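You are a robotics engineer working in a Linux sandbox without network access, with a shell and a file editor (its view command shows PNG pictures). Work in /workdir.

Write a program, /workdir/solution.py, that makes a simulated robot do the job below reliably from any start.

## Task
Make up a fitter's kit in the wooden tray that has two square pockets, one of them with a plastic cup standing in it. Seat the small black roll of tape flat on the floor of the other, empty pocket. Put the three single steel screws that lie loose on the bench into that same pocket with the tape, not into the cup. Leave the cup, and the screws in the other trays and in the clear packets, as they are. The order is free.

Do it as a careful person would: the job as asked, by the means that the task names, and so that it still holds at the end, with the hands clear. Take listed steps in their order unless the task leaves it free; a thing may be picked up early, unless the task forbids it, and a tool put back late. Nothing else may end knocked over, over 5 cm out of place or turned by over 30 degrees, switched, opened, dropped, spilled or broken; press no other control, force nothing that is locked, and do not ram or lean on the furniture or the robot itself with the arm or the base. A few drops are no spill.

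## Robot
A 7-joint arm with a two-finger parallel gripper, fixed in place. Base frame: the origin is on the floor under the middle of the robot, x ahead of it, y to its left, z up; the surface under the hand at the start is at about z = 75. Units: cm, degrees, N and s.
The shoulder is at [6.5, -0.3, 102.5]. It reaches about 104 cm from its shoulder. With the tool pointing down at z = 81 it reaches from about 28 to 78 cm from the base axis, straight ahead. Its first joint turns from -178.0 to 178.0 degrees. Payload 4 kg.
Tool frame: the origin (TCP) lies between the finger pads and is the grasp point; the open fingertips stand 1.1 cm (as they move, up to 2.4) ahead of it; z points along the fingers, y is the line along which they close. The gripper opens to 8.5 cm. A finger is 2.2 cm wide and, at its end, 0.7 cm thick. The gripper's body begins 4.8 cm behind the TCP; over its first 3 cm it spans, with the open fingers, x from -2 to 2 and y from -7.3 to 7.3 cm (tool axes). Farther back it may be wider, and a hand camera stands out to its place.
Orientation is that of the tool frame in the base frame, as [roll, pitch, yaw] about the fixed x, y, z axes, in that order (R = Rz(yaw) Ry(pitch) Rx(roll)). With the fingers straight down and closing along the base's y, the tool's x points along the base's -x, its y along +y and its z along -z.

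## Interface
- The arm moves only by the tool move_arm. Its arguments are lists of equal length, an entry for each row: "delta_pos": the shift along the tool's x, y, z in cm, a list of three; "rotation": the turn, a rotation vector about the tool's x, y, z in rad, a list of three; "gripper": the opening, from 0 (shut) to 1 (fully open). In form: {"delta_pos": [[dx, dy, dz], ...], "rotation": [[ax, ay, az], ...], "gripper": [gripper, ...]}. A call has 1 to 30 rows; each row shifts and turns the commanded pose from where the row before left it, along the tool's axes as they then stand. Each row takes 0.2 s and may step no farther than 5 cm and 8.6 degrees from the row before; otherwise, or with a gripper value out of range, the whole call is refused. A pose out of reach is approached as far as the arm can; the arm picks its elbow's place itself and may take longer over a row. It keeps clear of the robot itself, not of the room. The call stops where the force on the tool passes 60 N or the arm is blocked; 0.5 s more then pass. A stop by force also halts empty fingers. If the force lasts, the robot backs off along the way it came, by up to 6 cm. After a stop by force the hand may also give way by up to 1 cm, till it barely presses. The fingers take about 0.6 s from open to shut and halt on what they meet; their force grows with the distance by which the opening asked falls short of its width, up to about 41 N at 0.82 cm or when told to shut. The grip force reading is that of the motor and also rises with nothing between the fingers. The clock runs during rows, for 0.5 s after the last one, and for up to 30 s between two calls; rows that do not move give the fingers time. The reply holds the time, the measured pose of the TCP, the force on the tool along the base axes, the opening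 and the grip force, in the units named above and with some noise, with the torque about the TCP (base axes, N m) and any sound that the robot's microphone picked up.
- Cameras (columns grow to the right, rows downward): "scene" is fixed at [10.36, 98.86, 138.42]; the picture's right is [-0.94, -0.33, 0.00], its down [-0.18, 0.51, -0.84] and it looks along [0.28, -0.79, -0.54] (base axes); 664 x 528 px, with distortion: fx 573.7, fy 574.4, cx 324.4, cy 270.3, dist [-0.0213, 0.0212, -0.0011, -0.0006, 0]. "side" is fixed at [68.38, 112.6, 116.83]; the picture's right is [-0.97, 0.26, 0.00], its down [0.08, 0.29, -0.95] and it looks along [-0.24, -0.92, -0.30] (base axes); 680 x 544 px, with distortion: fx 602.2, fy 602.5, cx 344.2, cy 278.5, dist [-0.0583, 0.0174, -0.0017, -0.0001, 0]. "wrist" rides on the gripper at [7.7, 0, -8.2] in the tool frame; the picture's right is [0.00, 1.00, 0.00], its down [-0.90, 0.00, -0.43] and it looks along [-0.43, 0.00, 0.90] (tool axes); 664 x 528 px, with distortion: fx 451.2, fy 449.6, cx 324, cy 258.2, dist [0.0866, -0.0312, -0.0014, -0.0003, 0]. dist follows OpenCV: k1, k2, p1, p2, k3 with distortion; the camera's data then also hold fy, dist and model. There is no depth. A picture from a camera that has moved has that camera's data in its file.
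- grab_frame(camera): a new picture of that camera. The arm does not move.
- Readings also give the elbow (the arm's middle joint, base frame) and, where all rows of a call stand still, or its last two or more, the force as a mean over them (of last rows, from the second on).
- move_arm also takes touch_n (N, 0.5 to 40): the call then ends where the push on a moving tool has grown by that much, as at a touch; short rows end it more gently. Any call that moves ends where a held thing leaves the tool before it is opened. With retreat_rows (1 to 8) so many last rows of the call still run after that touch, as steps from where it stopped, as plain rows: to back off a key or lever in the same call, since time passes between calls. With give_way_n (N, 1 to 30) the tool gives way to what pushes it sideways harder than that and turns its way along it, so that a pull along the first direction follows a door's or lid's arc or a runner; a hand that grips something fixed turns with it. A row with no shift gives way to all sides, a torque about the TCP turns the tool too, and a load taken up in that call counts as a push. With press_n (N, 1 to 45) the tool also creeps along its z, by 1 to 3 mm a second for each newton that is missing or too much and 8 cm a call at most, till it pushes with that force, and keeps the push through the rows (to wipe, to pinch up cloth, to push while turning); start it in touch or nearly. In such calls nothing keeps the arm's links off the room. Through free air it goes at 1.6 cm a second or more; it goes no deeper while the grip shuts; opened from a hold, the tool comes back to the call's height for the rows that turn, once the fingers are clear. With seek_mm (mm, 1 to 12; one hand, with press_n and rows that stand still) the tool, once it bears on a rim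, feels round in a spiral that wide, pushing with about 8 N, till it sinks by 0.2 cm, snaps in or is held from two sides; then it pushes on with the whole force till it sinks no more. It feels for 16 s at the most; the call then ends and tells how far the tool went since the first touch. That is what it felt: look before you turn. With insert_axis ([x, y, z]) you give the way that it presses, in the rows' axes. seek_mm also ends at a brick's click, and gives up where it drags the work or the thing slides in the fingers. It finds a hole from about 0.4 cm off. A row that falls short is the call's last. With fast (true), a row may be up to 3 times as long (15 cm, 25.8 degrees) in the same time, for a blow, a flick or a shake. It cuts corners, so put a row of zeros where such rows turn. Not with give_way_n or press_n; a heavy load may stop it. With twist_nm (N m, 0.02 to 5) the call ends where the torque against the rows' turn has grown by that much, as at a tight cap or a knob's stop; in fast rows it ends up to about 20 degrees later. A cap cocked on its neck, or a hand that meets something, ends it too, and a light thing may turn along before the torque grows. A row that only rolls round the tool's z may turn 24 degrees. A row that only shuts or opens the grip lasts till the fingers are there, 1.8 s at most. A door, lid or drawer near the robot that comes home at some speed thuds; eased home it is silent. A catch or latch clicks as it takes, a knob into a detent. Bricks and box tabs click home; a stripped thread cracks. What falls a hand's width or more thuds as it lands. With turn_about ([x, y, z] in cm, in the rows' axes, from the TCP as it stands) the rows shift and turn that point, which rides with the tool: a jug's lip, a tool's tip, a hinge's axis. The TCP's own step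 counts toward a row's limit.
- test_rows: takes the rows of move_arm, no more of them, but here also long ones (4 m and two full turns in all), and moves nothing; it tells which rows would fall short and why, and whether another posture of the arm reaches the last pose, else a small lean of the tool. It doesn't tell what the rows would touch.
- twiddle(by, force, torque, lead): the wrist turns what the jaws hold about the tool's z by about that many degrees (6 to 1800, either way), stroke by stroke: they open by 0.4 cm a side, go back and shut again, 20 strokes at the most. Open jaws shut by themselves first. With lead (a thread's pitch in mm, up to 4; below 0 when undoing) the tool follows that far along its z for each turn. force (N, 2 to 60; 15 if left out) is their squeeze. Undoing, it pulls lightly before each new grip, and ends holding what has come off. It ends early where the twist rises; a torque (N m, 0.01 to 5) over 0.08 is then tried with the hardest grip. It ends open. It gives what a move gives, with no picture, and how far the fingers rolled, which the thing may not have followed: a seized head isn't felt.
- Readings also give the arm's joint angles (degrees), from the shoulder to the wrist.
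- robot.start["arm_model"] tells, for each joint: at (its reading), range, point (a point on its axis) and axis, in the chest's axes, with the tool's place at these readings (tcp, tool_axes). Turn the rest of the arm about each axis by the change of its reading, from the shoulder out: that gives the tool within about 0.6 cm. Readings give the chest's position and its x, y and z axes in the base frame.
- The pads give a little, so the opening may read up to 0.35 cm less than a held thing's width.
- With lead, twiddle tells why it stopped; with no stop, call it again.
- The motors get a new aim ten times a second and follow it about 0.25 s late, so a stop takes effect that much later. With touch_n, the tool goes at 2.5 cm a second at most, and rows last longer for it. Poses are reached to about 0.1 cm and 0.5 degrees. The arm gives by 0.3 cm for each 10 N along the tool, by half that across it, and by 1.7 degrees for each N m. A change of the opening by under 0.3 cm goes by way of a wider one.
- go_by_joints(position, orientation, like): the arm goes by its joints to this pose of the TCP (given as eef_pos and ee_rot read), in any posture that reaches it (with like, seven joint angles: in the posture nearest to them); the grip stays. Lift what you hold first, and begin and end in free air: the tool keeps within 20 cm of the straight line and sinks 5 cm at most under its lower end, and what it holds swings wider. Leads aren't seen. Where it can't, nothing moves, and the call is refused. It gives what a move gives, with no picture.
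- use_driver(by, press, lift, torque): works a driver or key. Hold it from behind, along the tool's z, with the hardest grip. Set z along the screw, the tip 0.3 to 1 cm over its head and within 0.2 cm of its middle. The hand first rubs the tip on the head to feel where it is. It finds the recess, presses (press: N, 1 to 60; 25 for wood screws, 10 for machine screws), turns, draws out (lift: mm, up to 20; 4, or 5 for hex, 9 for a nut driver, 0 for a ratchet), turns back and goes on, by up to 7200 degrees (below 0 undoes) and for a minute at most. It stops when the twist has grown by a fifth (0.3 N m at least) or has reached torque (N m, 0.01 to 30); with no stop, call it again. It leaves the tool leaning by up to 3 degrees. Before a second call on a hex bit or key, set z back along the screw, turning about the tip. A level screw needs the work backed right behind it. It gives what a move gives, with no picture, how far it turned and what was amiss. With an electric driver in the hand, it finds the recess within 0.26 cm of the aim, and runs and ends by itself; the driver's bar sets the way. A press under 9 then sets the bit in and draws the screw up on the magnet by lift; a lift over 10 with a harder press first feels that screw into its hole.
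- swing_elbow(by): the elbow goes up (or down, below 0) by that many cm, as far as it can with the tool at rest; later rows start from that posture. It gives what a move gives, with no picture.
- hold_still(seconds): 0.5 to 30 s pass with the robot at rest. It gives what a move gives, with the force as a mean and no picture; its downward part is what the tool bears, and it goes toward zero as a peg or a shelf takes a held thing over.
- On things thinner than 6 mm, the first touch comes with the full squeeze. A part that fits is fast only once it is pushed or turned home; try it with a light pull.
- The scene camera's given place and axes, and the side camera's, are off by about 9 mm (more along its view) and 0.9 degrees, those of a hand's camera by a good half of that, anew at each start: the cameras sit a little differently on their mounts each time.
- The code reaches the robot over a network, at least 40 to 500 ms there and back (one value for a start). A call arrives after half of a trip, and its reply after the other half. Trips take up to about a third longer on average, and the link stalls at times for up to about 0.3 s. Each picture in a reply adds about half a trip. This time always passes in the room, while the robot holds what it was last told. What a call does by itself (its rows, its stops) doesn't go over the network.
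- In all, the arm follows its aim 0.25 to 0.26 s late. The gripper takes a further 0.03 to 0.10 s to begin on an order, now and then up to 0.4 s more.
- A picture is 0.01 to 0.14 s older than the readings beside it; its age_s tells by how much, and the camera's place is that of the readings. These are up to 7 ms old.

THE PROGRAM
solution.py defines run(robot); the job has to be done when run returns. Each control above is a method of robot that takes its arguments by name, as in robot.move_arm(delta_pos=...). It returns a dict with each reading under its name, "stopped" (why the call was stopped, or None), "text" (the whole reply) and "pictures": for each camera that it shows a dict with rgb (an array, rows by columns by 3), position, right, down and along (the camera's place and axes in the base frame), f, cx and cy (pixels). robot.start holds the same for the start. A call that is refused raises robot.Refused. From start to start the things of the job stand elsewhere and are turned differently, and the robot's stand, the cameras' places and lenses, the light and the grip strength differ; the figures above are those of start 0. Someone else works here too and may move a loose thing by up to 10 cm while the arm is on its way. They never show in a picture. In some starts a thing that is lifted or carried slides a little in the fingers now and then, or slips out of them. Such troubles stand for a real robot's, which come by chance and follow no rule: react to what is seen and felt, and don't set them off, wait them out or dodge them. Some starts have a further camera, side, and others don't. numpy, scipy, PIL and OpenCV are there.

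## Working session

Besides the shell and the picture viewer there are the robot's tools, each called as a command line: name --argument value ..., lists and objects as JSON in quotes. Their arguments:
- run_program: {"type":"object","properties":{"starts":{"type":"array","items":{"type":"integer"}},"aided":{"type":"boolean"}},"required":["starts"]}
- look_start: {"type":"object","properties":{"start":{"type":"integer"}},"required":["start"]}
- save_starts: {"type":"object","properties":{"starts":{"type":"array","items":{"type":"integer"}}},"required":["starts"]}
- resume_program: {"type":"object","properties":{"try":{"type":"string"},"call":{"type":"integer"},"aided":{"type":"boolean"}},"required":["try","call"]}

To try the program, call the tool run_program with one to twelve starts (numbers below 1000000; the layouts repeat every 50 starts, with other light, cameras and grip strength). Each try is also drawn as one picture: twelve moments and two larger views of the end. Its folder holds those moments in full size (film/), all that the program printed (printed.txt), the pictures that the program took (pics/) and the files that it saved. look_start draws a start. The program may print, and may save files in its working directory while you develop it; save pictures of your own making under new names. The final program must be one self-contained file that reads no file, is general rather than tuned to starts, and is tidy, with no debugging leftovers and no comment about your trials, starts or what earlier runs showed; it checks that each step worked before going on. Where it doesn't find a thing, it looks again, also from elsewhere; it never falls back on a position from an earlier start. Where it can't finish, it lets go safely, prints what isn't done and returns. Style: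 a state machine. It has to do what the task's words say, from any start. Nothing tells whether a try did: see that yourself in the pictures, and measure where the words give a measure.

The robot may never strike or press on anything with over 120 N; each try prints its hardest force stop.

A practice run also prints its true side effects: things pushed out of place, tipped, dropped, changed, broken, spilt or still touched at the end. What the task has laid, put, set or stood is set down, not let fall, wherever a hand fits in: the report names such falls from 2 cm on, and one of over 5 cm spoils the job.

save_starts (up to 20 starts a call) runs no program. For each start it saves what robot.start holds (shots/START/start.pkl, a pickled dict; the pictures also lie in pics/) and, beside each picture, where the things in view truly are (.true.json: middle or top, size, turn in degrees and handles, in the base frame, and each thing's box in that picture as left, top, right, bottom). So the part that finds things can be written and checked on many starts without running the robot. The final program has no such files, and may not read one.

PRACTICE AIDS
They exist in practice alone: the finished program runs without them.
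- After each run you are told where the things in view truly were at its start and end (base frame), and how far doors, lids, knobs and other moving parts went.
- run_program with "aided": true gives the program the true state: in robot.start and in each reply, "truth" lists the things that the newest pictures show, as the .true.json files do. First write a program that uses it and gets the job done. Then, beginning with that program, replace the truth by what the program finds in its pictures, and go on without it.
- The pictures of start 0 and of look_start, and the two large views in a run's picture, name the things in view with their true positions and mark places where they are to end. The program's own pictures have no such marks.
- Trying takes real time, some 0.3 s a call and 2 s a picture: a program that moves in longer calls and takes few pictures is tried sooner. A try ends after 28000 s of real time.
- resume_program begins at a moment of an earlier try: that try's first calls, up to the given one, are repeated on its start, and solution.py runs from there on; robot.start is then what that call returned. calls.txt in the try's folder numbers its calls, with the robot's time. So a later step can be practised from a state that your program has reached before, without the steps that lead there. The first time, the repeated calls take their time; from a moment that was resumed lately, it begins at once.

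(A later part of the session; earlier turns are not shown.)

View /tmp/tape_moves.png

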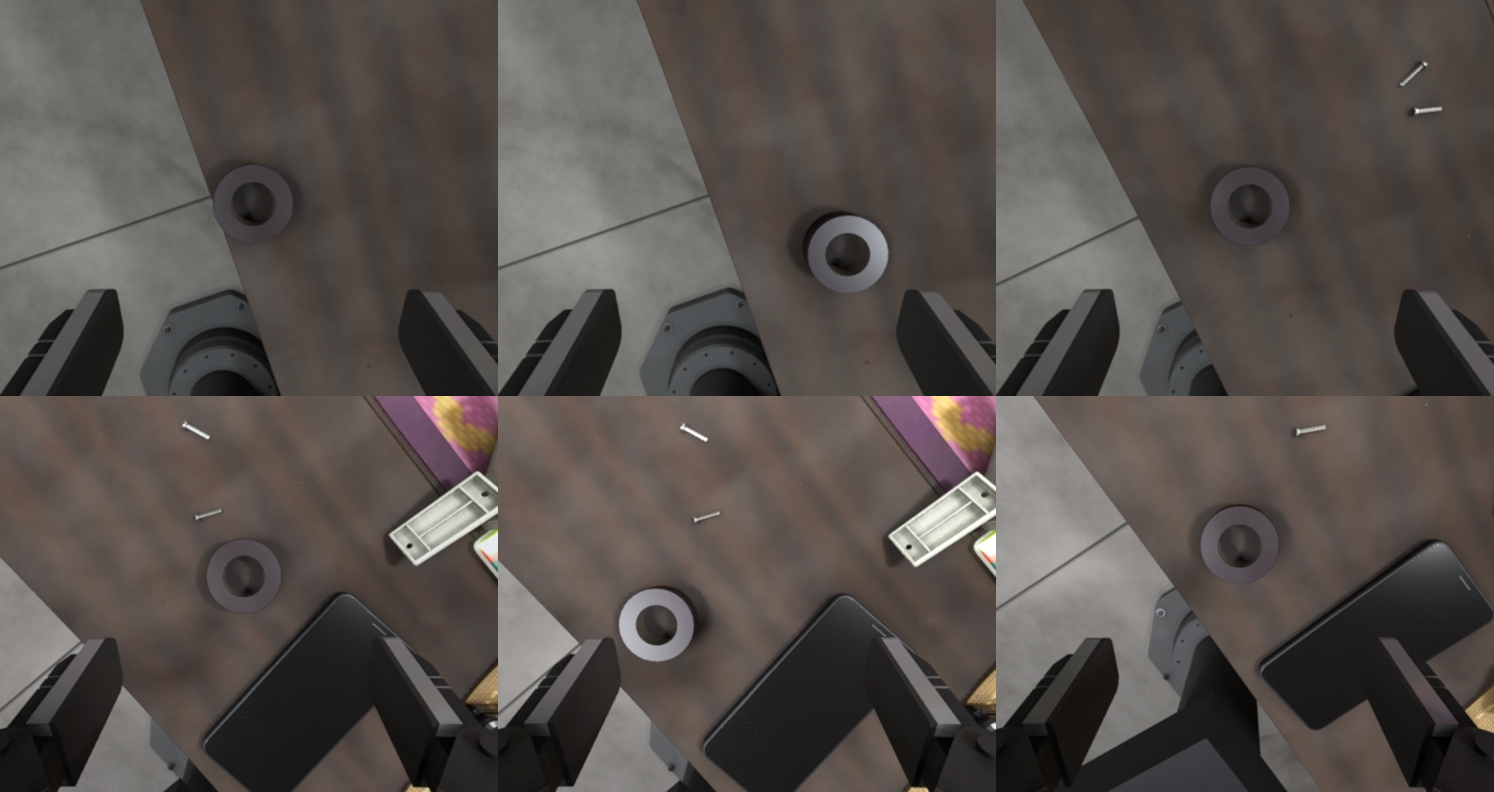

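run_program --starts '[32,33,34,35,36,37,38,39,40,41,42,43]'

```text
start 32: the program ran to its end; ended at 240 s after 111 calls; force stops 0; side effects: none; picture: runs/029_start32/film.png
truly, at the start (base frame, cm): black insulating tape middle [32.7, 41.2, 75.9], turned 173.0 degrees; screw middle [25.2, 53.0, 75.2], turned -116.0 degrees; screw middle [39.2, 54.0, 75.2], turned -110.0 degrees; screw middle [45.2, 33.6, 75.2], turned 3.0 degrees; spare phone middle [31.4, 23.2, 75.5], turned -82.0 degrees; blanking plate middle [45.4, 27.4, 76.8], turned 180.0 degrees; blanking plate middle [51.8, 28.5, 78.2], turned -97.0 degrees; blanking plate middle [50.3, 27.7, 76.6], turned 37.0 degrees; earbud case lid middle [39.9, 13.2, 77.4], turned to -0.0 degrees (shut 0.0, open 100.0); blanking plate middle [50.6, 25.0, 76.5], turned -180.0 degrees; green bottle cap middle [49.1, 21.2, 76.2], turned -90.0 degrees; earbud case middle [39.9, 13.3, 76.0], turned -42.0 degrees; blanking plate middle [54.2, 28.9, 76.4], turned -97.0 degrees; fennel sachet middle [50.5, 21.1, 75.4], its own corners [[46.4, 24.6, 75.4], [46.4, 17.6, 75.4], [54.5, 17.6, 75.4], [54.5, 24.6, 75.4]], 100% lying open; blanking plate middle [57.6, 26.1, 77.4], turned 152.0 degrees; socket insert middle [57.1, 27.2, 76.0], turned 7.0 degrees
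truly, at the end (base frame, cm): black insulating tape middle [80.2, 12.3, 76.6], turned 126.0 degrees; divided wooden tray near part top [81.5, 12.7, 75.7], turned 11.0 degrees; screw middle [84.3, 13.1, 75.9], turned 104.0 degrees; screw middle [83.3, 13.1, 75.9], turned -82.0 degrees; screw middle [83.8, 13.2, 75.9], turned -74.0 degrees; divided wooden tray middle [85.8, 13.5, 77.9], turned 11.0 degrees; plastic cup middle [90.4, 14.5, 79.5], turned -90.0 degrees; screw tray middle [79.8, 27.7, 77.9], turned -29.0 degrees; oil bottle cap middle [62.4, 15.5, 76.6], turned 111.0 degrees; clear wrapper middle [66.0, 24.4, 75.6], its own corners [[62.2, 24.5, 75.6], [66.6, 20.7, 76.4], [69.8, 24.1, 75.3], [65.3, 28.0, 76.2]], 100% lying open; blanking plate middle [98.3, 17.4, 76.5], turned 32.0 degrees; small oil bottle middle [60.3, 14.6, 76.5], turned 111.0 degrees; pink string middle [62.2, 19.1, 75.4]; blanking plate middle [100.5, 10.8, 76.1], turned 149.0 degrees; blanking plate middle [100.4, 15.3, 75.5], turned 8.0 degrees; blanking plate middle [102.4, 13.2, 76.5], turned -32.0 degrees
truly, parts that move: earbud case lid turns from 0 (shut) to 100 (open) degrees: -0 at the start, -0 to -0 on the way, -0 at the end; piano switch rocker turns from 0 (shut) to 10 (open) degrees: 0 at the start, 0 to 0 on the way, 0 at the end; piano switch rocker turns from 0 (shut) to 10 (open) degrees: 0 at the start, 0 to 0 on the way, 0 at the end; piano switch rocker turns from 0 (shut) to 10 (open) degrees: -0 at the start, -0 to -0 on the way, 0 at the end; piano switch rocker turns from 0 (shut) to 10 (open) degrees: -0 at the start, -0 to -0 on the way, -0 at the end

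start 33: the program ran to its end; ended at 251 s after 120 calls; force stops 0; side effects: none; picture: runs/029_start33/film.png
truly, at the start (base frame, cm): black insulating tape middle [38.9, 48.0, 75.9], turned -17.0 degrees; screw middle [35.4, 60.6, 75.2], turned -86.0 degrees; screw middle [39.3, 66.6, 75.2], turned 38.0 degrees; screw middle [44.9, 48.5, 75.2], turned 17.0 degrees; spare phone middle [31.4, 23.2, 75.5], turned -82.0 degrees; blanking plate middle [45.4, 27.4, 76.8], turned 180.0 degrees; blanking plate middle [51.8, 28.5, 78.2], turned -97.0 degrees; blanking plate middle [50.3, 27.7, 76.6], turned 37.0 degrees; earbud case lid middle [39.9, 13.2, 77.4], turned to -0.0 degrees (shut 0.0, open 100.0)
truly, at the end (base frame, cm): black insulating tape middle [80.1, 12.2, 76.6], turned -60.0 degrees; divided wooden tray near part top [81.5, 12.5, 75.7], turned 12.0 degrees; screw middle [83.9, 13.0, 76.3], turned -78.0 degrees; screw middle [84.7, 13.2, 75.9], turned -64.0 degrees; screw middle [83.9, 13.0, 75.9], turned -79.0 degrees; divided wooden tray middle [85.8, 13.4, 77.9], turned 12.0 degrees; plastic cup middle [90.4, 14.3, 79.5], turned -89.0 degrees; screw tray middle [79.8, 27.7, 77.9], turned -29.0 degrees; oil bottle cap middle [62.4, 15.5, 76.6], turned 111.0 degrees; clear wrapper middle [66.0, 24.4, 75.6], its own corners [[62.2, 24.5, 75.6], [66.6, 20.7, 76.4], [69.8, 24.1, 75.3], [65.3, 28.0, 76.2]], 100% lying open; blanking plate middle [98.3, 17.4, 76.5], turned 32.0 degrees; small oil bottle middle [60.3, 14.6, 76.5], turned 111.0 degrees; pink string middle [62.2, 19.1, 75.4]; blanking plate middle [100.5, 10.8, 76.1], turned 149.0 degrees; blanking plate middle [100.4, 15.3, 75.5], turned 8.0 degrees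; piano switch rocker middle [72.5, 34.2, 76.6], turned to -0.0 degrees (shut 0.0, open 10.0)
truly, parts that move: earbud case lid turns from 0 (shut) to 100 (open) degrees: -0 at the start, -0 to -0 on the way, -0 at the end; piano switch rocker turns from 0 (shut) to 10 (open) degrees: 0 at the start, 0 to 0 on the way, 0 at the end; piano switch rocker turns from 0 (shut) to 10 (open) degrees: 0 at the start, 0 to 0 on the way, 0 at the end; piano switch rocker turns from 0 (shut) to 10 (open) degrees: -0 at the start, -0 to -0 on the way, -0 at the end; piano switch rocker turns from 0 (shut) to 10 (open) degrees: 0 at the start, 0 to 0 on the way, 0 at the end

start 34: the program ran to its end; ended at 224 s after 122 calls; force stops 0; side effects: none; picture: runs/029_start34/film.png
truly, at the start (base frame, cm): black insulating tape middle [35.8, 51.5, 75.9], turned 71.0 degrees; screw middle [27.6, 37.7, 75.2], turned 134.0 degrees; screw middle [33.5, 35.2, 75.2], turned 173.0 degrees; screw middle [23.8, 38.3, 75.2], turned -118.0 degrees; blanking plate middle [45.4, 32.4, 76.8], turned 180.0 degrees; spare phone middle [31.4, 28.2, 75.5], turned -82.0 degrees; earbud case lid middle [39.9, 18.2, 77.4], turned to -0.0 degrees (shut 0.0, open 100.0); blanking plate middle [51.8, 33.5, 78.2], turned -97.0 degrees; blanking plate middle [50.3, 32.7, 76.6], turned 37.0 degrees; green bottle cap middle [49.1, 26.2, 76.2], turned -90.0 degrees; earbud case middle [39.9, 18.3, 76.0], turned -42.0 degrees; blanking plate middle [50.6, 30.0, 76.5], turned -180.0 degrees; fennel sachet middle [50.5, 26.1, 75.4], its own corners [[46.4, 29.6, 75.4], [46.4, 22.6, 75.4], [54.5, 22.6, 75.4], [54.5, 29.6, 75.4]], 100% lying open; blanking plate middle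 [54.2, 33.9, 76.4], turned -97.0 degrees; blanking plate middle [57.6, 31.1, 77.4], turned 152.0 degrees; socket insert middle [57.1, 32.2, 76.0], turned 7.0 degrees
truly, at the end (base frame, cm): black insulating tape middle [80.1, 17.3, 76.6], turned 67.0 degrees; divided wooden tray near part top [81.5, 17.5, 75.7], turned 12.0 degrees; screw middle [84.2, 18.0, 75.9], turned 97.0 degrees; screw middle [83.4, 17.9, 75.9], turned 108.0 degrees; screw middle [84.7, 18.0, 75.9], turned 92.0 degrees; divided wooden tray middle [85.7, 18.4, 77.9], turned 12.0 degrees; plastic cup middle [90.4, 19.4, 79.5], turned -89.0 degrees; screw tray middle [79.8, 32.7, 77.9], turned -29.0 degrees; oil bottle cap middle [62.4, 20.5, 76.6], turned 111.0 degrees; clear wrapper middle [66.0, 29.4, 75.6], its own corners [[62.2, 29.5, 75.6], [66.6, 25.7, 76.4], [69.8, 29.1, 75.3], [65.3, 33.0, 76.2]], 100% lying open; small oil bottle middle [60.3, 19.6, 76.5], turned 111.0 degrees; blanking plate middle [98.3, 22.4, 76.5], turned 32.0 degrees; pink string middle [62.2, 24.1, 75.4]; blanking plate middle [100.5, 15.8, 76.1], turned 149.0 degrees; blanking plate middle [100.4, 20.3, 75.5], turned 8.0 degrees; piano switch rocker middle [72.5, 39.2, 76.6], turned to -0.0 degrees (shut 0.0, open 10.0)
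truly, parts that move: earbud case lid turns from 0 (shut) to 100 (open) degrees: -0 at the start, -0 to -0 on the way, -0 at the end; piano switch rocker turns from 0 (shut) to 10 (open) degrees: 0 at the start, 0 to 0 on the way, -0 at the end

start 35: the program ran to its end; ended at 247 s after 128 calls; force stops 0; side effects: none; picture: runs/029_start35/film.png
truly, at the start (base frame, cm): black insulating tape middle [33.9, 59.3, 75.9], turned 48.0 degrees; screw middle [28.9, 31.2, 75.2], turned -66.0 degrees; screw middle [48.8, 62.1, 75.2], turned -77.0 degrees; screw middle [27.6, 48.0, 75.2], turned -47.0 degrees; spare phone middle [36.4, 23.2, 75.5], turned -82.0 degrees; blanking plate middle [50.4, 27.4, 76.8], turned 180.0 degrees; earbud case lid middle [44.9, 13.2, 77.4], turned to -0.0 degrees (shut 0.0, open 100.0); blanking plate middle [56.8, 28.5, 78.2], turned -97.0 degrees; blanking plate middle [55.3, 27.7, 76.6], turned 37.0 degrees; earbud case middle [44.9, 13.4, 76.0], turned -42.0 degrees; blanking plate middle [55.6, 25.0, 76.5], turned -180.0 degrees; green bottle cap middle [54.1, 21.2, 76.2], turned -90.0 degrees; fennel sachet middle [55.5, 21.1, 75.4], its own corners [[51.4, 24.6, 75.4], [51.4, 17.6, 75.4], [59.5, 17.6, 75.4], [59.5, 24.6, 75.4]], 100% lying open; blanking plate middle [59.2, 28.9, 76.4], turned -96.0 degrees; blanking plate middle [62.6, 26.1, 77.4], turned 152.0 degrees; socket insert middle [62.1, 27.2, 76.0], turned 7.0 degrees
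truly, at the end (base frame, cm): black insulating tape middle [84.5, 12.7, 76.6], turned -6.0 degrees; divided wooden tray near part top [86.2, 12.9, 75.7], turned 10.0 degrees; screw middle [89.1, 13.6, 75.9], turned -73.0 degrees; screw middle [88.6, 13.7, 75.9], turned -78.0 degrees; screw middle [88.0, 13.2, 75.9], turned -88.0 degrees; divided wooden tray middle [90.5, 13.6, 77.9], turned 10.0 degrees; plastic cup middle [95.1, 14.5, 79.5], turned -91.0 degrees; screw tray middle [84.8, 27.7, 77.9], turned -29.0 degrees; oil bottle cap middle [67.4, 15.5, 76.6], turned 111.0 degrees; clear wrapper middle [70.9, 24.4, 75.6], its own corners [[67.2, 24.5, 75.6], [71.6, 20.7, 76.4], [74.8, 24.1, 75.3], [70.3, 28.1, 76.2]], 100% lying open; small oil bottle middle [65.3, 14.7, 76.5], turned 111.0 degrees; pink string middle [67.2, 19.1, 75.4]; blanking plate middle [103.3, 17.4, 76.5], turned 32.0 degrees; blanking plate middle [105.5, 10.8, 76.1], turned 149.0 degrees; piano switch rocker middle [77.5, 34.2, 76.6], turned to -0.0 degrees (shut 0.0, open 10.0); blanking plate middle [105.4, 15.3, 75.5], turned 8.0 degrees
truly, parts that move: earbud case lid turns from 0 (shut) to 100 (open) degrees: -0 at the start, -0 to -0 on the way, -0 at the end; piano switch rocker turns from 0 (shut) to 10 (open) degrees: -0 at the start, -0 to -0 on the way, -0 at the end; piano switch rocker turns from 0 (shut) to 10 (open) degrees: 0 at the start, 0 to 0 on the way, 0 at the end; piano switch rocker turns from 0 (shut) to 10 (open) degrees: 0 at the start, 0 to 0 on the way, 0 at the end

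start 36: the program ran to its end; ended at 262 s after 141 calls; force stops 0; side effects: none; picture: runs/029_start36/film.png
truly, at the start (base frame, cm): black insulating tape middle [37.6, 39.6, 75.9], turned 50.0 degrees; divided wooden tray near part top [86.5, 17.7, 75.7], turned 11.0 degrees; screw middle [30.8, 41.8, 75.2], turned -84.0 degrees; screw middle [43.1, 44.1, 75.2], turned -86.0 degrees; screw middle [34.9, 48.8, 75.2], turned 31.0 degrees; spare phone middle [36.4, 28.2, 75.5], turned -82.0 degrees; blanking plate middle [50.4, 32.4, 76.8], turned 180.0 degrees; earbud case lid middle [44.9, 18.2, 77.4], turned to -0.0 degrees (shut 0.0, open 100.0)
truly, at the end (base frame, cm): black insulating tape middle [84.6, 17.4, 76.6], turned 46.0 degrees; divided wooden tray near part top [86.1, 17.6, 75.7], turned 11.0 degrees; screw middle [89.0, 18.2, 75.9], turned -76.0 degrees; screw middle [88.4, 18.1, 75.9], turned -82.0 degrees; screw middle [87.5, 18.0, 75.9], turned -94.0 degrees; divided wooden tray middle [90.4, 18.5, 77.9], turned 11.0 degrees; plastic cup middle [95.1, 19.4, 79.5], turned -90.0 degrees; screw tray middle [84.8, 32.7, 77.9], turned -29.0 degrees; oil bottle cap middle [67.4, 20.5, 76.6], turned 111.0 degrees; clear wrapper middle [71.0, 29.4, 75.6], its own corners [[67.2, 29.5, 75.6], [71.6, 25.7, 76.4], [74.8, 29.1, 75.3], [70.3, 33.0, 76.2]], 100% lying open; small oil bottle middle [65.3, 19.6, 76.5], turned 111.0 degrees; pink string middle [67.2, 24.1, 75.4]; blanking plate middle [103.3, 22.4, 76.5], turned 32.0 degrees; blanking plate middle [105.5, 15.8, 76.1], turned 149.0 degrees; blanking plate middle [105.4, 20.3, 75.5], turned 8.0 degrees; piano switch rocker middle [77.5, 39.2, 76.6], turned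 to -0.0 degrees (shut 0.0, open 10.0)
truly, parts that move: earbud case lid turns from 0 (shut) to 100 (open) degrees: -0 at the start, -0 to -0 on the way, -0 at the end; piano switch rocker turns from 0 (shut) to 10 (open) degrees: 0 at the start, 0 to 0 on the way, -0 at the end

start 37: the program ran to its end; ended at 242 s after 121 calls; force stops 0; side effects: none; picture: runs/029_start37/film.png
truly, at the start (base frame, cm): black insulating tape middle [30.2, 32.9, 75.9], turned 26.0 degrees; screw middle [35.5, 50.4, 75.2], turned -174.0 degrees; screw middle [24.4, 68.2, 75.2], turned -160.0 degrees; screw middle [36.0, 41.6, 75.2], turned 105.0 degrees; blanking plate middle [45.4, 27.4, 76.8], turned 180.0 degrees; spare phone middle [31.4, 23.2, 75.5], turned -82.0 degrees; blanking plate middle [51.8, 28.5, 78.2], turned -97.0 degrees; earbud case lid middle [39.9, 13.2, 77.4], turned to -0.0 degrees (shut 0.0, open 100.0); blanking plate middle [50.3, 27.7, 76.6], turned 37.0 degrees; blanking plate middle [50.6, 25.0, 76.5], turned -180.0 degrees; green bottle cap middle [49.1, 21.2, 76.2], turned -90.0 degrees; earbud case middle [39.9, 13.3, 76.0], turned -42.0 degrees; fennel sachet middle [50.5, 21.1, 75.4], its own corners [[46.4, 24.6, 75.4], [46.4, 17.6, 75.4], [54.5, 17.6, 75.4], [54.5, 24.6, 75.4]], 100% lying open; blanking plate middle [54.2, 28.9, 76.4], turned -97.0 degrees; blanking plate middle [57.6, 26.1, 77.4], turned 152.0 degrees; socket insert middle [57.1, 27.2, 76.0], turned 7.0 degrees
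truly, at the end (base frame, cm): black insulating tape middle [79.9, 12.2, 76.6], turned 41.0 degrees; divided wooden tray near part top [81.5, 12.5, 75.7], turned 12.0 degrees; screw middle [83.3, 12.6, 75.9], turned 110.0 degrees; screw middle [83.9, 13.2, 75.9], turned 103.0 degrees; screw middle [84.4, 13.0, 75.9], turned 97.0 degrees; divided wooden tray middle [85.7, 13.4, 77.9], turned 12.0 degrees; plastic cup middle [90.4, 14.4, 79.5], turned -90.0 degrees; screw tray middle [79.8, 27.7, 77.9], turned -29.0 degrees; oil bottle cap middle [62.4, 15.5, 76.6], turned 111.0 degrees; clear wrapper middle [66.0, 24.4, 75.6], its own corners [[62.2, 24.5, 75.6], [66.6, 20.7, 76.4], [69.8, 24.1, 75.3], [65.3, 28.0, 76.2]], 100% lying open; blanking plate middle [98.3, 17.4, 76.5], turned 32.0 degrees; small oil bottle middle [60.3, 14.6, 76.5], turned 111.0 degrees; pink string middle [62.2, 19.1, 75.4]; blanking plate middle [100.5, 10.8, 76.1], turned 149.0 degrees; blanking plate middle [100.4, 15.3, 75.5], turned 8.0 degrees; piano switch rocker middle [72.5, 34.2, 76.6], turned to -0.0 degrees (shut 0.0, open 10.0)
truly, parts that move: earbud case lid turns from 0 (shut) to 100 (open) degrees: -0 at the start, -0 to -0 on the way, -0 at the end; piano switch rocker turns from 0 (shut) to 10 (open) degrees: 0 at the start, 0 to 0 on the way, 0 at the end; piano switch rocker turns from 0 (shut) to 10 (open) degrees: 0 at the start, 0 to 0 on the way, 0 at the end; piano switch rocker turns from 0 (shut) to 10 (open) degrees: -0 at the start, -0 to -0 on the way, -0 at the end

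start 38: the program ran to its end; ended at 220 s after 111 calls; force stops 0; side effects: none; picture: runs/029_start38/film.png
truly, at the start (base frame, cm): black insulating tape middle [26.8, 45.6, 75.9], turned -25.0 degrees; screw middle [29.4, 34.0, 75.2], turned 88.0 degrees; screw middle [24.4, 60.9, 75.2], turned 82.0 degrees; screw middle [24.8, 37.8, 75.2], turned -4.0 degrees; jute sacking middle [52.4, -9.4, 76.0], its own corners [[32.2, 13.5, 75.3], [41.9, -39.6, 75.2], [74.9, -33.6, 75.4], [64.6, 17.3, 75.4]], 70% lying open; black phone middle [49.9, 10.1, 75.9], turned -71.0 degrees; earbud case lid middle [39.9, 13.2, 77.4], turned to -0.0 degrees (shut 0.0, open 100.0); earbud case middle [39.9, 13.3, 76.0], turned -42.0 degrees; small oil bottle middle [60.3, 14.6, 76.5], turned 111.0 degrees; oil bottle cap middle [62.4, 15.5, 76.6], turned 111.0 degrees; green bottle cap middle [49.1, 21.2, 76.2], turned -90.0 degrees; fennel sachet middle [50.5, 21.1, 75.4], its own corners [[46.4, 24.6, 75.4], [46.4, 17.6, 75.4], [54.5, 17.6, 75.4], [54.5, 24.6, 75.4]], 100% lying open; pink string middle [62.2, 19.1, 75.4]; blanking plate middle [50.6, 25.0, 76.5], turned -180.0 degrees; blanking plate middle [45.4, 27.4, 76.8], turned 180.0 degrees; blanking plate middle [57.6, 26.1, 77.4], turned 152.0 degrees
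truly, at the end (base frame, cm): black insulating tape middle [80.2, 12.4, 76.6], turned -86.0 degrees; divided wooden tray near part top [81.5, 12.7, 75.7], turned 11.0 degrees; screw middle [85.1, 13.3, 75.9], turned 78.0 degrees; screw middle [84.2, 13.0, 75.9], turned 104.0 degrees; screw middle [83.6, 13.2, 75.9], turned -75.0 degrees; divided wooden tray middle [85.8, 13.5, 77.9], turned 11.0 degrees; plastic cup middle [90.4, 14.4, 79.5], turned -90.0 degrees; screw tray middle [79.8, 27.7, 77.9], turned -29.0 degrees; oil bottle cap middle [62.4, 15.5, 76.6], turned 111.0 degrees; clear wrapper middle [66.0, 24.4, 75.6], its own corners [[62.2, 24.5, 75.6], [66.6, 20.7, 76.4], [69.8, 24.1, 75.3], [65.3, 28.0, 76.2]], 100% lying open; blanking plate middle [98.3, 17.4, 76.5], turned 32.0 degrees; small oil bottle middle [60.3, 14.6, 76.5], turned 111.0 degrees; pink string middle [62.2, 19.1, 75.4]; blanking plate middle [100.5, 10.8, 76.1], turned 149.0 degrees; blanking plate middle [100.4, 15.3, 75.5], turned 8.0 degrees; piano switch rocker middle [72.5, 34.2, 76.6], turned to -0.0 degrees (shut 0.0, open 10.0)
truly, parts that move: earbud case lid turns from 0 (shut) to 100 (open) degrees: -0 at the start, -0 to -0 on the way, -0 at the end; piano switch rocker turns from 0 (shut) to 10 (open) degrees: 0 at the start, 0 to 0 on the way, 0 at the end; piano switch rocker turns from 0 (shut) to 10 (open) degrees: 0 at the start, 0 to 0 on the way, 0 at the end; piano switch rocker turns from 0 (shut) to 10 (open) degrees: -0 at the start, -0 to -0 on the way, -0 at the end

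start 39: the program ran to its end; ended at 226 s after 111 calls; force stops 0; side effects: screw was let fall 4 cm into its place; picture: runs/029_start39/film.png
truly, at the start (base frame, cm): black insulating tape middle [44.6, 52.7, 75.9], turned -67.0 degrees; screw middle [33.2, 50.5, 75.2], turned -142.0 degrees; screw middle [39.2, 54.8, 75.2], turned 171.0 degrees; screw middle [35.5, 57.3, 75.2], turned -102.0 degrees
truly, at the end (base frame, cm): black insulating tape middle [80.0, 12.3, 76.6], turned -108.0 degrees; divided wooden tray near part top [81.5, 12.6, 75.7], turned 11.0 degrees; screw middle [84.2, 13.2, 75.9], turned 103.0 degrees; screw middle [85.2, 13.2, 75.9], turned 84.0 degrees; screw middle [83.5, 13.6, 75.9], turned -68.0 degrees; divided wooden tray middle [85.7, 13.5, 77.9], turned 11.0 degrees; plastic cup middle [90.4, 14.4, 79.5], turned -90.0 degrees; screw tray middle [79.8, 27.7, 77.9], turned -29.0 degrees; oil bottle cap middle [62.4, 15.5, 76.6], turned 111.0 degrees; blanking plate middle [98.3, 17.4, 76.5], turned 32.0 degrees; clear wrapper middle [66.0, 24.4, 75.6], its own corners [[62.2, 24.5, 75.6], [66.6, 20.7, 76.4], [69.8, 24.1, 75.3], [65.3, 28.0, 76.2]], 100% lying open; small oil bottle middle [60.3, 14.6, 76.5], turned 111.0 degrees; pink string middle [62.2, 19.1, 75.4]; blanking plate middle [100.5, 10.8, 76.1], turned 149.0 degrees; blanking plate middle [100.4, 15.3, 75.5], turned 8.0 degrees; blanking plate middle [102.4, 13.2, 76.5], turned -32.0 degrees
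truly, parts that move: piano switch rocker turns from 0 (shut) to 10 (open) degrees: 0 at the start, 0 to 0 on the way, 0 at the end; piano switch rocker turns from 0 (shut) to 10 (open) degrees: 0 at the start, 0 to 0 on the way, 0 at the end; earbud case lid turns from 0 (shut) to 100 (open) degrees: -0 at the start, -0 to -0 on the way, -0 at the end; piano switch rocker turns from 0 (shut) to 10 (open) degrees: -0 at the start, -0 to -0 on the way, 0 at the end
Not set down: a screw slipped and fell into the pocket.

start 40: the program ran to its end; ended at 259 s after 129 calls; force stops 0; side effects: none; picture: runs/029_start40/film.png
truly, at the start (base frame, cm): black insulating tape middle [49.8, 53.3, 75.9], turned 61.0 degrees; screw middle [35.0, 44.7, 75.2], turned -44.0 degrees; screw middle [37.1, 63.8, 75.2], turned -105.0 degrees; screw middle [28.5, 46.3, 75.2], turned 149.0 degrees; earbud case lid middle [44.9, 13.2, 77.4], turned to -0.0 degrees (shut 0.0, open 100.0); earbud case middle [44.9, 13.3, 76.0], turned -42.0 degrees; black phone middle [54.9, 10.1, 75.9], turned -71.0 degrees; green bottle cap middle [54.1, 21.2, 76.2], turned -90.0 degrees; blanking plate middle [50.4, 27.4, 76.8], turned 180.0 degrees; spare phone middle [36.4, 23.2, 75.5], turned -82.0 degrees; fennel sachet middle [55.5, 21.1, 75.4], its own corners [[51.4, 24.6, 75.4], [51.4, 17.6, 75.4], [59.5, 17.6, 75.4], [59.5, 24.6, 75.4]], 100% lying open; blanking plate middle [55.6, 25.0, 76.5], turned -180.0 degrees; blanking plate middle [56.8, 28.5, 78.2], turned -97.0 degrees; blanking plate middle [55.3, 27.7, 76.6], turned 37.0 degrees; small oil bottle middle [65.3, 14.6, 76.5], turned 111.0 degrees; blanking plate middle [62.6, 26.1, 77.4],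 turned 152.0 degrees
truly, at the end (base frame, cm): black insulating tape middle [84.8, 12.4, 76.6], turned 19.0 degrees; divided wooden tray near part top [86.3, 12.7, 75.7], turned 11.0 degrees; screw middle [88.9, 13.5, 76.3], turned -77.0 degrees; screw middle [88.9, 13.3, 75.9], turned -77.0 degrees; screw middle [88.5, 13.0, 75.9], turned 101.0 degrees; divided wooden tray middle [90.6, 13.6, 77.9], turned 11.0 degrees; plastic cup middle [95.2, 14.5, 79.5], turned -90.0 degrees; screw tray middle [84.8, 27.7, 77.9], turned -29.0 degrees; oil bottle cap middle [67.4, 15.5, 76.6], turned 111.0 degrees; clear wrapper middle [71.0, 24.4, 75.6], its own corners [[67.2, 24.5, 75.6], [71.6, 20.7, 76.4], [74.8, 24.1, 75.3], [70.3, 28.0, 76.2]], 100% lying open; small oil bottle middle [65.3, 14.6, 76.5], turned 111.0 degrees; pink string middle [67.2, 19.1, 75.4]; blanking plate middle [103.3, 17.4, 76.5], turned 32.0 degrees; blanking plate middle [105.5, 10.8, 76.1], turned 149.0 degrees; blanking plate middle [105.4, 15.3, 75.5], turned 8.0 degrees; piano switch middle [76.5, 34.3, 76.4], turned -94.0 degrees
truly, parts that move: earbud case lid turns from 0 (shut) to 100 (open) degrees: -0 at the start, -0 to -0 on the way, -0 at the end; piano switch rocker turns from 0 (shut) to 10 (open) degrees: -0 at the start, -0 to -0 on the way, 0 at the end; piano switch rocker turns from 0 (shut) to 10 (open) degrees: 0 at the start, 0 to 0 on the way, 0 at the end; piano switch rocker turns from 0 (shut) to 10 (open) degrees: 0 at the start, 0 to 0 on the way, 0 at the end

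start 41: the program ran to its end; ended at 233 s after 120 calls; force stops 0; side effects: none; picture: runs/029_start41/film.png
truly, at the start (base frame, cm): black insulating tape middle [39.7, 51.9, 75.9], turned -9.0 degrees; screw middle [43.5, 64.5, 75.2], turned 122.0 degrees; screw middle [31.4, 61.6, 75.2], turned -50.0 degrees; screw middle [41.8, 60.2, 75.2], turned -140.0 degrees; earbud case lid middle [39.9, 18.2, 77.4], turned to -0.0 degrees (shut 0.0, open 100.0); earbud case middle [39.9, 18.4, 76.0], turned -42.0 degrees; green bottle cap middle [49.1, 26.2, 76.2], turned -90.0 degrees; black phone middle [49.9, 15.1, 75.9], turned -71.0 degrees; blanking plate middle [45.4, 32.4, 76.8], turned 180.0 degrees; spare phone middle [31.4, 28.2, 75.5], turned -82.0 degrees; fennel sachet middle [50.5, 26.1, 75.4], its own corners [[46.4, 29.6, 75.4], [46.4, 22.6, 75.4], [54.5, 22.6, 75.4], [54.5, 29.6, 75.4]], 100% lying open; blanking plate middle [50.6, 30.0, 76.5], turned -180.0 degrees; blanking plate middle [51.8, 33.5, 78.2], turned -97.0 degrees; blanking plate middle [50.3, 32.7, 76.6], turned 37.0 degrees; small oil bottle middle [60.3, 19.7, 76.5], turned 111.0 degrees; blanking plate middle [57.6, 31.1, 77.4], turned 152.0 degrees
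truly, at the end (base frame, cm): black insulating tape middle [80.1, 17.3, 76.6], turned -60.0 degrees; divided wooden tray near part top [81.5, 17.6, 75.7], turned 12.0 degrees; screw middle [84.4, 18.1, 75.9], turned 104.0 degrees; screw middle [83.9, 18.1, 75.9], turned -73.0 degrees; screw middle [83.5, 17.9, 75.9], turned 104.0 degrees; divided wooden tray middle [85.7, 18.5, 77.9], turned 12.0 degrees; plastic cup middle [90.3, 19.4, 79.5], turned -90.0 degrees; screw tray middle [79.8, 32.7, 77.9], turned -29.0 degrees; oil bottle cap middle [62.4, 20.5, 76.6], turned 111.0 degrees; clear wrapper middle [65.9, 29.4, 75.6], its own corners [[62.2, 29.5, 75.6], [66.6, 25.7, 76.4], [69.8, 29.1, 75.3], [65.3, 33.1, 76.2]], 100% lying open; small oil bottle middle [60.3, 19.7, 76.5], turned 111.0 degrees; blanking plate middle [98.3, 22.4, 76.5], turned 32.0 degrees; pink string middle [62.2, 24.1, 75.4]; blanking plate middle [100.5, 15.8, 76.1], turned 149.0 degrees; blanking plate middle [100.4, 20.3, 75.5], turned 8.0 degrees; blanking plate middle [102.4, 18.2, 76.5], turned -32.0 degrees
truly, parts that move: earbud case lid turns from 0 (shut) to 100 (open) degrees: -0 at the start, -0 to -0 on the way, -0 at the end; piano switch rocker turns from 0 (shut) to 10 (open) degrees: 0 at the start, 0 to 0 on the way, 0 at the end; piano switch rocker turns from 0 (shut) to 10 (open) degrees: 0 at the start, 0 to 0 on the way, 0 at the end; piano switch rocker turns from 0 (shut) to 10 (open) degrees: 0 at the start, 0 to 0 on the way, 0 at the end

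start 42: the program ran to its end; ended at 226 s after 111 calls; force stops 0; side effects: none; picture: runs/029_start42/film.png
truly, at the start (base frame, cm): black insulating tape middle [36.2, 33.1, 75.9], turned -50.0 degrees; screw middle [24.5, 49.0, 75.2], turned 68.0 degrees; screw middle [33.4, 50.0, 75.2], turned 2.0 degrees; screw middle [41.7, 31.9, 75.2], turned 29.0 degrees; earbud case lid middle [39.9, 13.2, 77.4], turned to -0.0 degrees (shut 0.0, open 100.0); black phone middle [49.9, 10.1, 75.9], turned -71.0 degrees; earbud case middle [39.9, 13.3, 76.0], turned -42.0 degrees; green bottle cap middle [49.1, 21.2, 76.2], turned -90.0 degrees; fennel sachet middle [50.5, 21.1, 75.4], its own corners [[46.4, 24.6, 75.4], [46.4, 17.6, 75.4], [54.5, 17.6, 75.4], [54.5, 24.6, 75.4]], 100% lying open; small oil bottle middle [60.3, 14.6, 76.5], turned 111.0 degrees; blanking plate middle [50.6, 25.0, 76.5], turned -180.0 degrees; blanking plate middle [51.8, 28.5, 78.2], turned -97.0 degrees; blanking plate middle [45.4, 27.4, 76.8], turned 180.0 degrees; oil bottle cap middle [62.4, 15.5, 76.6], turned 111.0 degrees; blanking plate middle [50.3, 27.7, 76.6], turned 37.0 degrees; blanking plate middle [57.6, 26.1, 77.4], turned 152.0 degrees
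truly, at the end (base frame, cm): black insulating tape middle [80.1, 12.7, 76.6], turned -93.0 degrees; divided wooden tray near part top [81.5, 12.8, 75.7], turned 11.0 degrees; screw middle [84.2, 13.5, 75.9], turned -75.0 degrees; screw middle [83.7, 13.4, 76.3], turned -80.0 degrees; divided wooden tray middle [85.7, 13.6, 77.9], turned 11.0 degrees; plastic cup middle [90.4, 14.6, 79.5], turned -90.0 degrees; screw tray middle [79.8, 27.7, 77.9], turned -29.0 degrees; oil bottle cap middle [62.4, 15.5, 76.6], turned 111.0 degrees; clear wrapper middle [66.0, 24.4, 75.6], its own corners [[62.2, 24.5, 75.6], [66.6, 20.7, 76.4], [69.8, 24.1, 75.3], [65.3, 28.0, 76.2]], 100% lying open; blanking plate middle [98.3, 17.4, 76.5], turned 32.0 degrees; small oil bottle middle [60.3, 14.6, 76.5], turned 111.0 degrees; pink string middle [62.2, 19.1, 75.4]; blanking plate middle [100.5, 10.8, 76.1], turned 149.0 degrees; blanking plate middle [100.4, 15.3, 75.5], turned 8.0 degrees; piano switch rocker middle [72.5, 34.2, 76.6], turned to -0.0 degrees (shut 0.0, open 10.0); blanking plate middle [102.4, 13.2, 76.5], turned -32.0 degrees
truly, parts that move: earbud case lid turns from 0 (shut) to 100 (open) degrees: -0 at the start, -0 to -0 on the way, -0 at the end; piano switch rocker turns from 0 (shut) to 10 (open) degrees: 0 at the start, 0 to 0 on the way, 0 at the end; piano switch rocker turns from 0 (shut) to 10 (open) degrees: 0 at the start, 0 to 0 on the way, 0 at the end; piano switch rocker turns from 0 (shut) to 10 (open) degrees: -0 at the start, -0 to -0 on the way, -0 at the end; piano switch rocker turns from 0 (shut) to 10 (open) degrees: -0 at the start, -0 to -0 on the way, -0 at the end

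start 43: the program ran to its end; ended at 244 s after 115 calls; force stops 0; side effects: none; picture: runs/029_start43/film.png
truly, at the start (base frame, cm): black insulating tape middle [35.9, 34.5, 75.9], turned 73.0 degrees; divided wooden tray near part top [81.5, 12.7, 75.7], turned 11.0 degrees; screw middle [34.4, 43.9, 75.2], turned 146.0 degrees; screw middle [26.2, 58.7, 75.2], turned -12.0 degrees; screw middle [26.0, 32.6, 75.2], turned -134.0 degrees; jute sacking middle [52.4, -9.4, 76.0], its own corners [[32.2, 13.5, 75.3], [41.9, -39.6, 75.2], [74.9, -33.6, 75.4], [64.6, 17.4, 75.4]], 70% lying open; earbud case lid middle [39.9, 13.2, 77.4], turned to -0.0 degrees (shut 0.0, open 100.0); black phone middle [49.9, 10.1, 75.9], turned -71.0 degrees; earbud case middle [39.9, 13.4, 76.0], turned -42.0 degrees; small oil bottle middle [60.3, 14.7, 76.5], turned 111.0 degrees; green bottle cap middle [49.1, 21.2, 76.2], turned -90.0 degrees; oil bottle cap middle [62.4, 15.5, 76.6], turned 111.0 degrees; fennel sachet middle [50.5, 21.1, 75.4], its own corners [[46.4, 24.6, 75.4], [46.4, 17.6, 75.4], [54.5, 17.6, 75.4], [54.5, 24.6, 75.4]], 100% lying open; blanking plate middle [50.6, 25.0, 76.5], turned -180.0 degrees; pink string middle [62.2, 19.1, 75.4]; spare phone middle [31.4, 23.2, 75.5], turned -82.0 degrees
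truly, at the end (base frame, cm): black insulating tape middle [80.1, 12.0, 76.6], turned 47.0 degrees; divided wooden tray near part top [81.5, 12.3, 75.7], turned 12.0 degrees; screw middle [82.9, 12.4, 75.9], turned 118.0 degrees; screw middle [84.0, 12.8, 75.9], turned -71.0 degrees; screw middle [84.5, 12.8, 75.9], turned 104.0 degrees; divided wooden tray middle [85.7, 13.2, 77.9], turned 12.0 degrees; plastic cup middle [90.3, 14.2, 79.5], turned -89.0 degrees; screw tray middle [79.8, 27.7, 77.9], turned -29.0 degrees; oil bottle cap middle [62.4, 15.5, 76.6], turned 111.0 degrees; blanking plate middle [98.3, 17.4, 76.5], turned 32.0 degrees; clear wrapper middle [65.9, 24.4, 75.6], its own corners [[62.2, 24.5, 75.6], [66.6, 20.7, 76.4], [69.8, 24.1, 75.3], [65.3, 28.1, 76.2]], 100% lying open; small oil bottle middle [60.3, 14.7, 76.5], turned 111.0 degrees; pink string middle [62.2, 19.1, 75.4]; blanking plate middle [100.5, 10.8, 76.1], turned 149.0 degrees; blanking plate middle [100.4, 15.3, 75.5], turned 8.0 degrees; blanking plate middle [102.4, 13.2, 76.5], turned -32.0 degrees
truly, parts that move: earbud case lid turns from 0 (shut) to 100 (open) degrees: -0 at the start, -0 to -0 on the way, -0 at the end; piano switch rocker turns from 0 (shut) to 10 (open) degrees: 0 at the start, 0 to 0 on the way, 0 at the end; piano switch rocker turns from 0 (shut) to 10 (open) degrees: 0 at the start, 0 to 0 on the way, 0 at the end; piano switch rocker turns from 0 (shut) to 10 (open) degrees: 0 at the start, 0 to 0 on the way, -0 at the end
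```

```bash
cd /workdir; md5sum solution.py; for s in 39 42; do echo == $s; cat runs/029_start$s/printed.txt; ls runs/029_start$s runs/029_start$s/film; ls runs/029_start$s/pics | grep png | tr '\n' ' '; echo; done; sed -n 40,111p runs/029_start39/calls.txt | tr '\n' ';'; echo; sed -n 40,111p runs/029_start42/calls.txt | tr '\n' ';'
```

```text
89f7bea1ae38c996922bea71d1a75f3e  solution.py
== 39
Not set down: a screw slipped and fell into the pocket.
runs/029_start39:
calls.txt
film
film.png
pics
printed.txt
solution.py

runs/029_start39/film:
00_0s.png
01_12s.png
02_33s.png
03_59s.png
04_70s.png
05_105s.png
06_119s.png
07_142s.png
08_160s.png
09_179s.png
10_212s.png
11_226s.png
000_scene.png 000_side.png 000_wrist.png 005_wrist.png 009_wrist.png 012_wrist.png 016_wrist.png 020_wrist.png 023_wrist.png 027_wrist.png 031_wrist.png 044_wrist.png 055_wrist.png 059_wrist.png 073_wrist.png 082_wrist.png 086_wrist.png 100_wrist.png 108_wrist.png 111_wrist.png 124_wrist.png 135_wrist.png 
== 42
runs/029_start42:
calls.txt
film
film.png
pics
printed.txt
solution.py

runs/029_start42/film:
00_0s.png
01_14s.png
02_32s.png
03_58s.png
04_70s.png
05_84s.png
06_118s.png
07_133s.png
08_153s.png
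09_173s.png
10_207s.png
11_226s.png
000_scene.png 000_side.png 000_wrist.png 005_wrist.png 009_wrist.png 012_wrist.png 016_wrist.png 020_wrist.png 023_wrist.png 027_wrist.png 031_wrist.png 044_wrist.png 055_wrist.png 059_wrist.png 073_wrist.png 082_wrist.png 086_wrist.png 099_wrist.png 109_wrist.png 112_wrist.png 125_wrist.png 134_wrist.png 
40 81.4 s move_arm;41 82.5 s move_arm;42 84.0 s move_arm;43 85.5 s hold_still;44 85.7 s grab_frame;45 105.3 s move_arm;46 106.8 s hold_still;47 107.0 s grab_frame;48 109.9 s move_arm;49 113.0 s move_arm;50 115.3 s move_arm;51 116.8 s move_arm;52 118.5 s move_arm;53 119.4 s move_arm;54 122.0 s move_arm;55 126.3 s move_arm;56 127.7 s move_arm;57 129.2 s hold_still;58 129.4 s grab_frame;59 132.5 s move_arm;60 134.4 s move_arm;61 135.7 s move_arm;62 137.2 s move_arm;63 138.4 s move_arm;64 139.9 s move_arm;65 141.4 s hold_still;66 141.6 s grab_frame;67 146.3 s move_arm;68 147.8 s hold_still;69 148.0 s grab_frame;70 151.0 s move_arm;71 154.2 s move_arm;72 156.5 s move_arm;73 158.7 s move_arm;74 160.4 s move_arm;75 161.4 s move_arm;76 164.1 s move_arm;77 168.4 s move_arm;78 170.0 s move_arm;79 171.5 s hold_still;80 171.8 s grab_frame;81 174.9 s move_arm;82 175.8 s move_arm;83 176.9 s move_arm;84 178.0 s move_arm;85 179.5 s move_arm;86 181.0 s hold_still;87 181.2 s grab_frame;88 185.8 s move_arm;89 187.3 s hold_still;90 187.5 s grab_frame;91 189.3 s move_arm;92 192.4 s move_arm;93 194.7 s move_arm;94 196.2 s move_arm;95 197.9 s move_arm;96 198.8 s move_arm;97 200.4 s move_arm;98 205.1 s move_arm;99 206.5 s move_arm;100 208.0 s hold_still;101 208.3 s grab_frame;102 211.9 s move_arm;103 214.4 s move_arm;104 215.6 s hold_still;105 217.7 s move_arm;106 219.4 s move_arm;107 220.5 s move_arm;108 222.0 s move_arm;109 223.5 s hold_still;110 223.7 s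 grab_frame;111 225.6 s move_arm;
40 81.6 s move_arm;41 82.7 s move_arm;42 84.2 s move_arm;43 85.7 s hold_still;44 85.8 s grab_frame;45 104.2 s move_arm;46 105.7 s hold_still;47 105.8 s grab_frame;48 108.6 s move_arm;49 111.6 s move_arm;50 113.9 s move_arm;51 115.5 s move_arm;52 117.1 s move_arm;53 118.0 s move_arm;54 119.8 s move_arm;55 124.1 s move_arm;56 125.5 s move_arm;57 127.0 s hold_still;58 127.1 s grab_frame;59 129.9 s move_arm;60 131.9 s move_arm;61 133.2 s move_arm;62 134.6 s move_arm;63 135.7 s move_arm;64 137.9 s move_arm;65 139.3 s hold_still;66 139.4 s grab_frame;67 144.7 s move_arm;68 146.1 s hold_still;69 146.2 s grab_frame;70 149.6 s move_arm;71 152.6 s move_arm;72 154.8 s move_arm;73 156.3 s move_arm;74 157.9 s move_arm;75 158.8 s move_arm;76 161.8 s move_arm;77 166.7 s move_arm;78 168.1 s move_arm;79 169.6 s hold_still;80 169.7 s grab_frame;81 173.3 s move_arm;82 176.3 s move_arm;83 177.6 s move_arm;84 179.0 s move_arm;85 180.1 s move_arm;86 181.7 s move_arm;87 183.1 s hold_still;88 183.2 s grab_frame;89 187.0 s move_arm;90 188.5 s hold_still;91 188.6 s grab_frame;92 191.6 s move_arm;93 194.8 s move_arm;94 197.0 s move_arm;95 198.5 s move_arm;96 200.1 s move_arm;97 201.1 s move_arm;98 203.8 s move_arm;99 206.8 s move_arm;100 208.1 s move_arm;101 209.6 s hold_still;102 209.7 s grab_frame;103 213.3 s move_arm;104 215.4 s move_arm;105 216.6 s move_arm;106 218.2 s move_arm;107 220.0 s move_arm;108 221.4 s move_arm;109 222.9 s hold_still;110 223.0 s grab_frame;111 225.5 s move_arm;
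```

View /workdir/runs/029_start42/film.png

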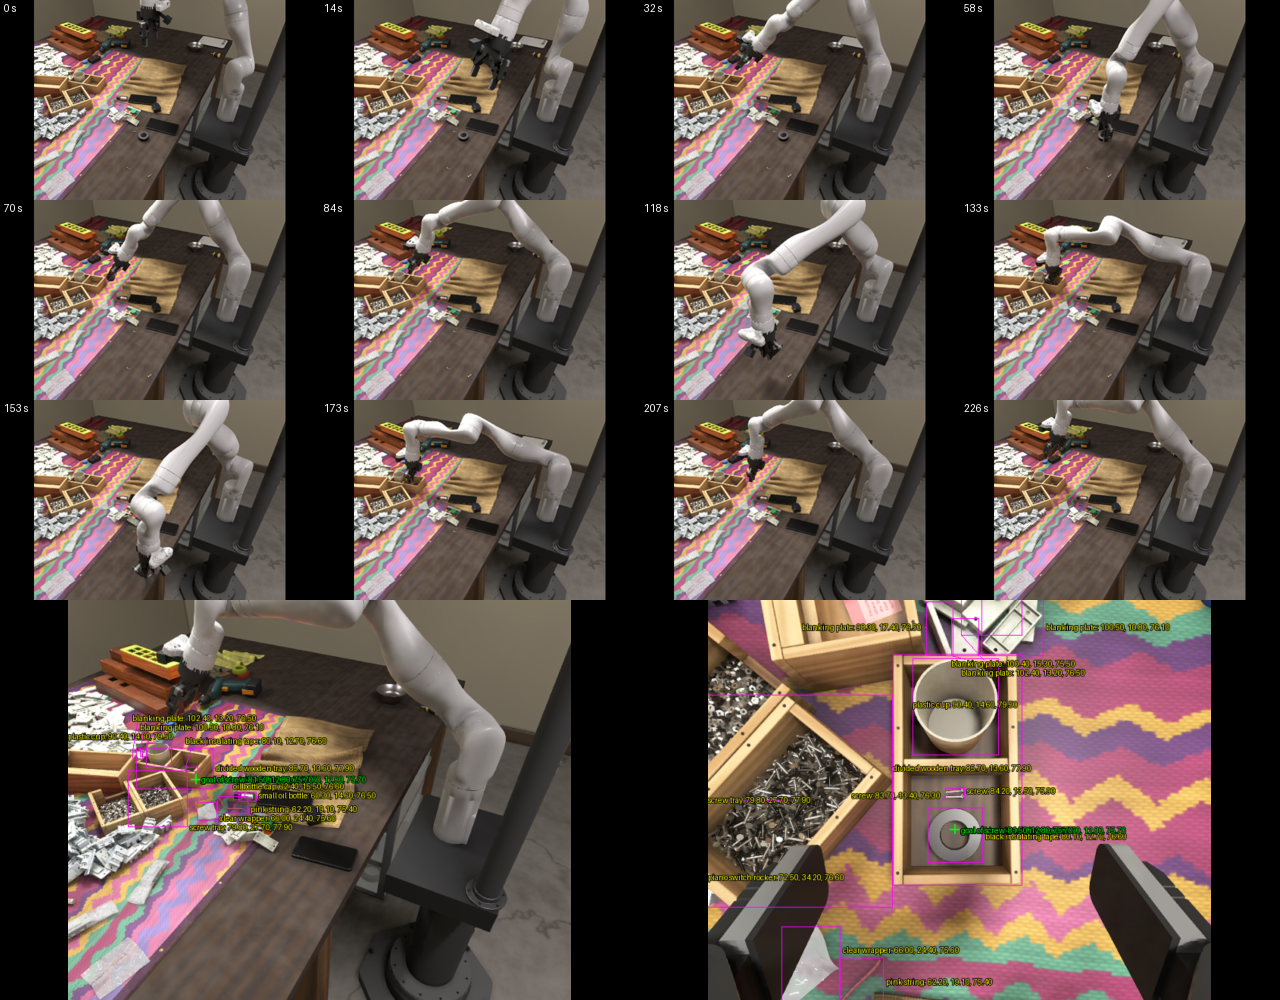

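```bash
cd /workdir; python3 - <<'E'
from PIL import Image
rows=[]
for s,ns in ((42,(55,82,109,134)),(39,(55,82,108,135))):
    r=[]
    for n in ns:
        im=Image.open(f'runs/029_start{s}/pics/{n:03d}_wrist.png')
        r.append(im.crop((254,150,394,290)).resize((420,420),Image.LANCZOS))
    rows.append(r)
im=Image.new('RGB',(420*4,840))
for j,r in enumerate(rows):
    for i,a in enumerate(r): im.paste(a,(i*420,j*420))
im.save('/tmp/pockets.png')
E
```

```text
(no output)
```

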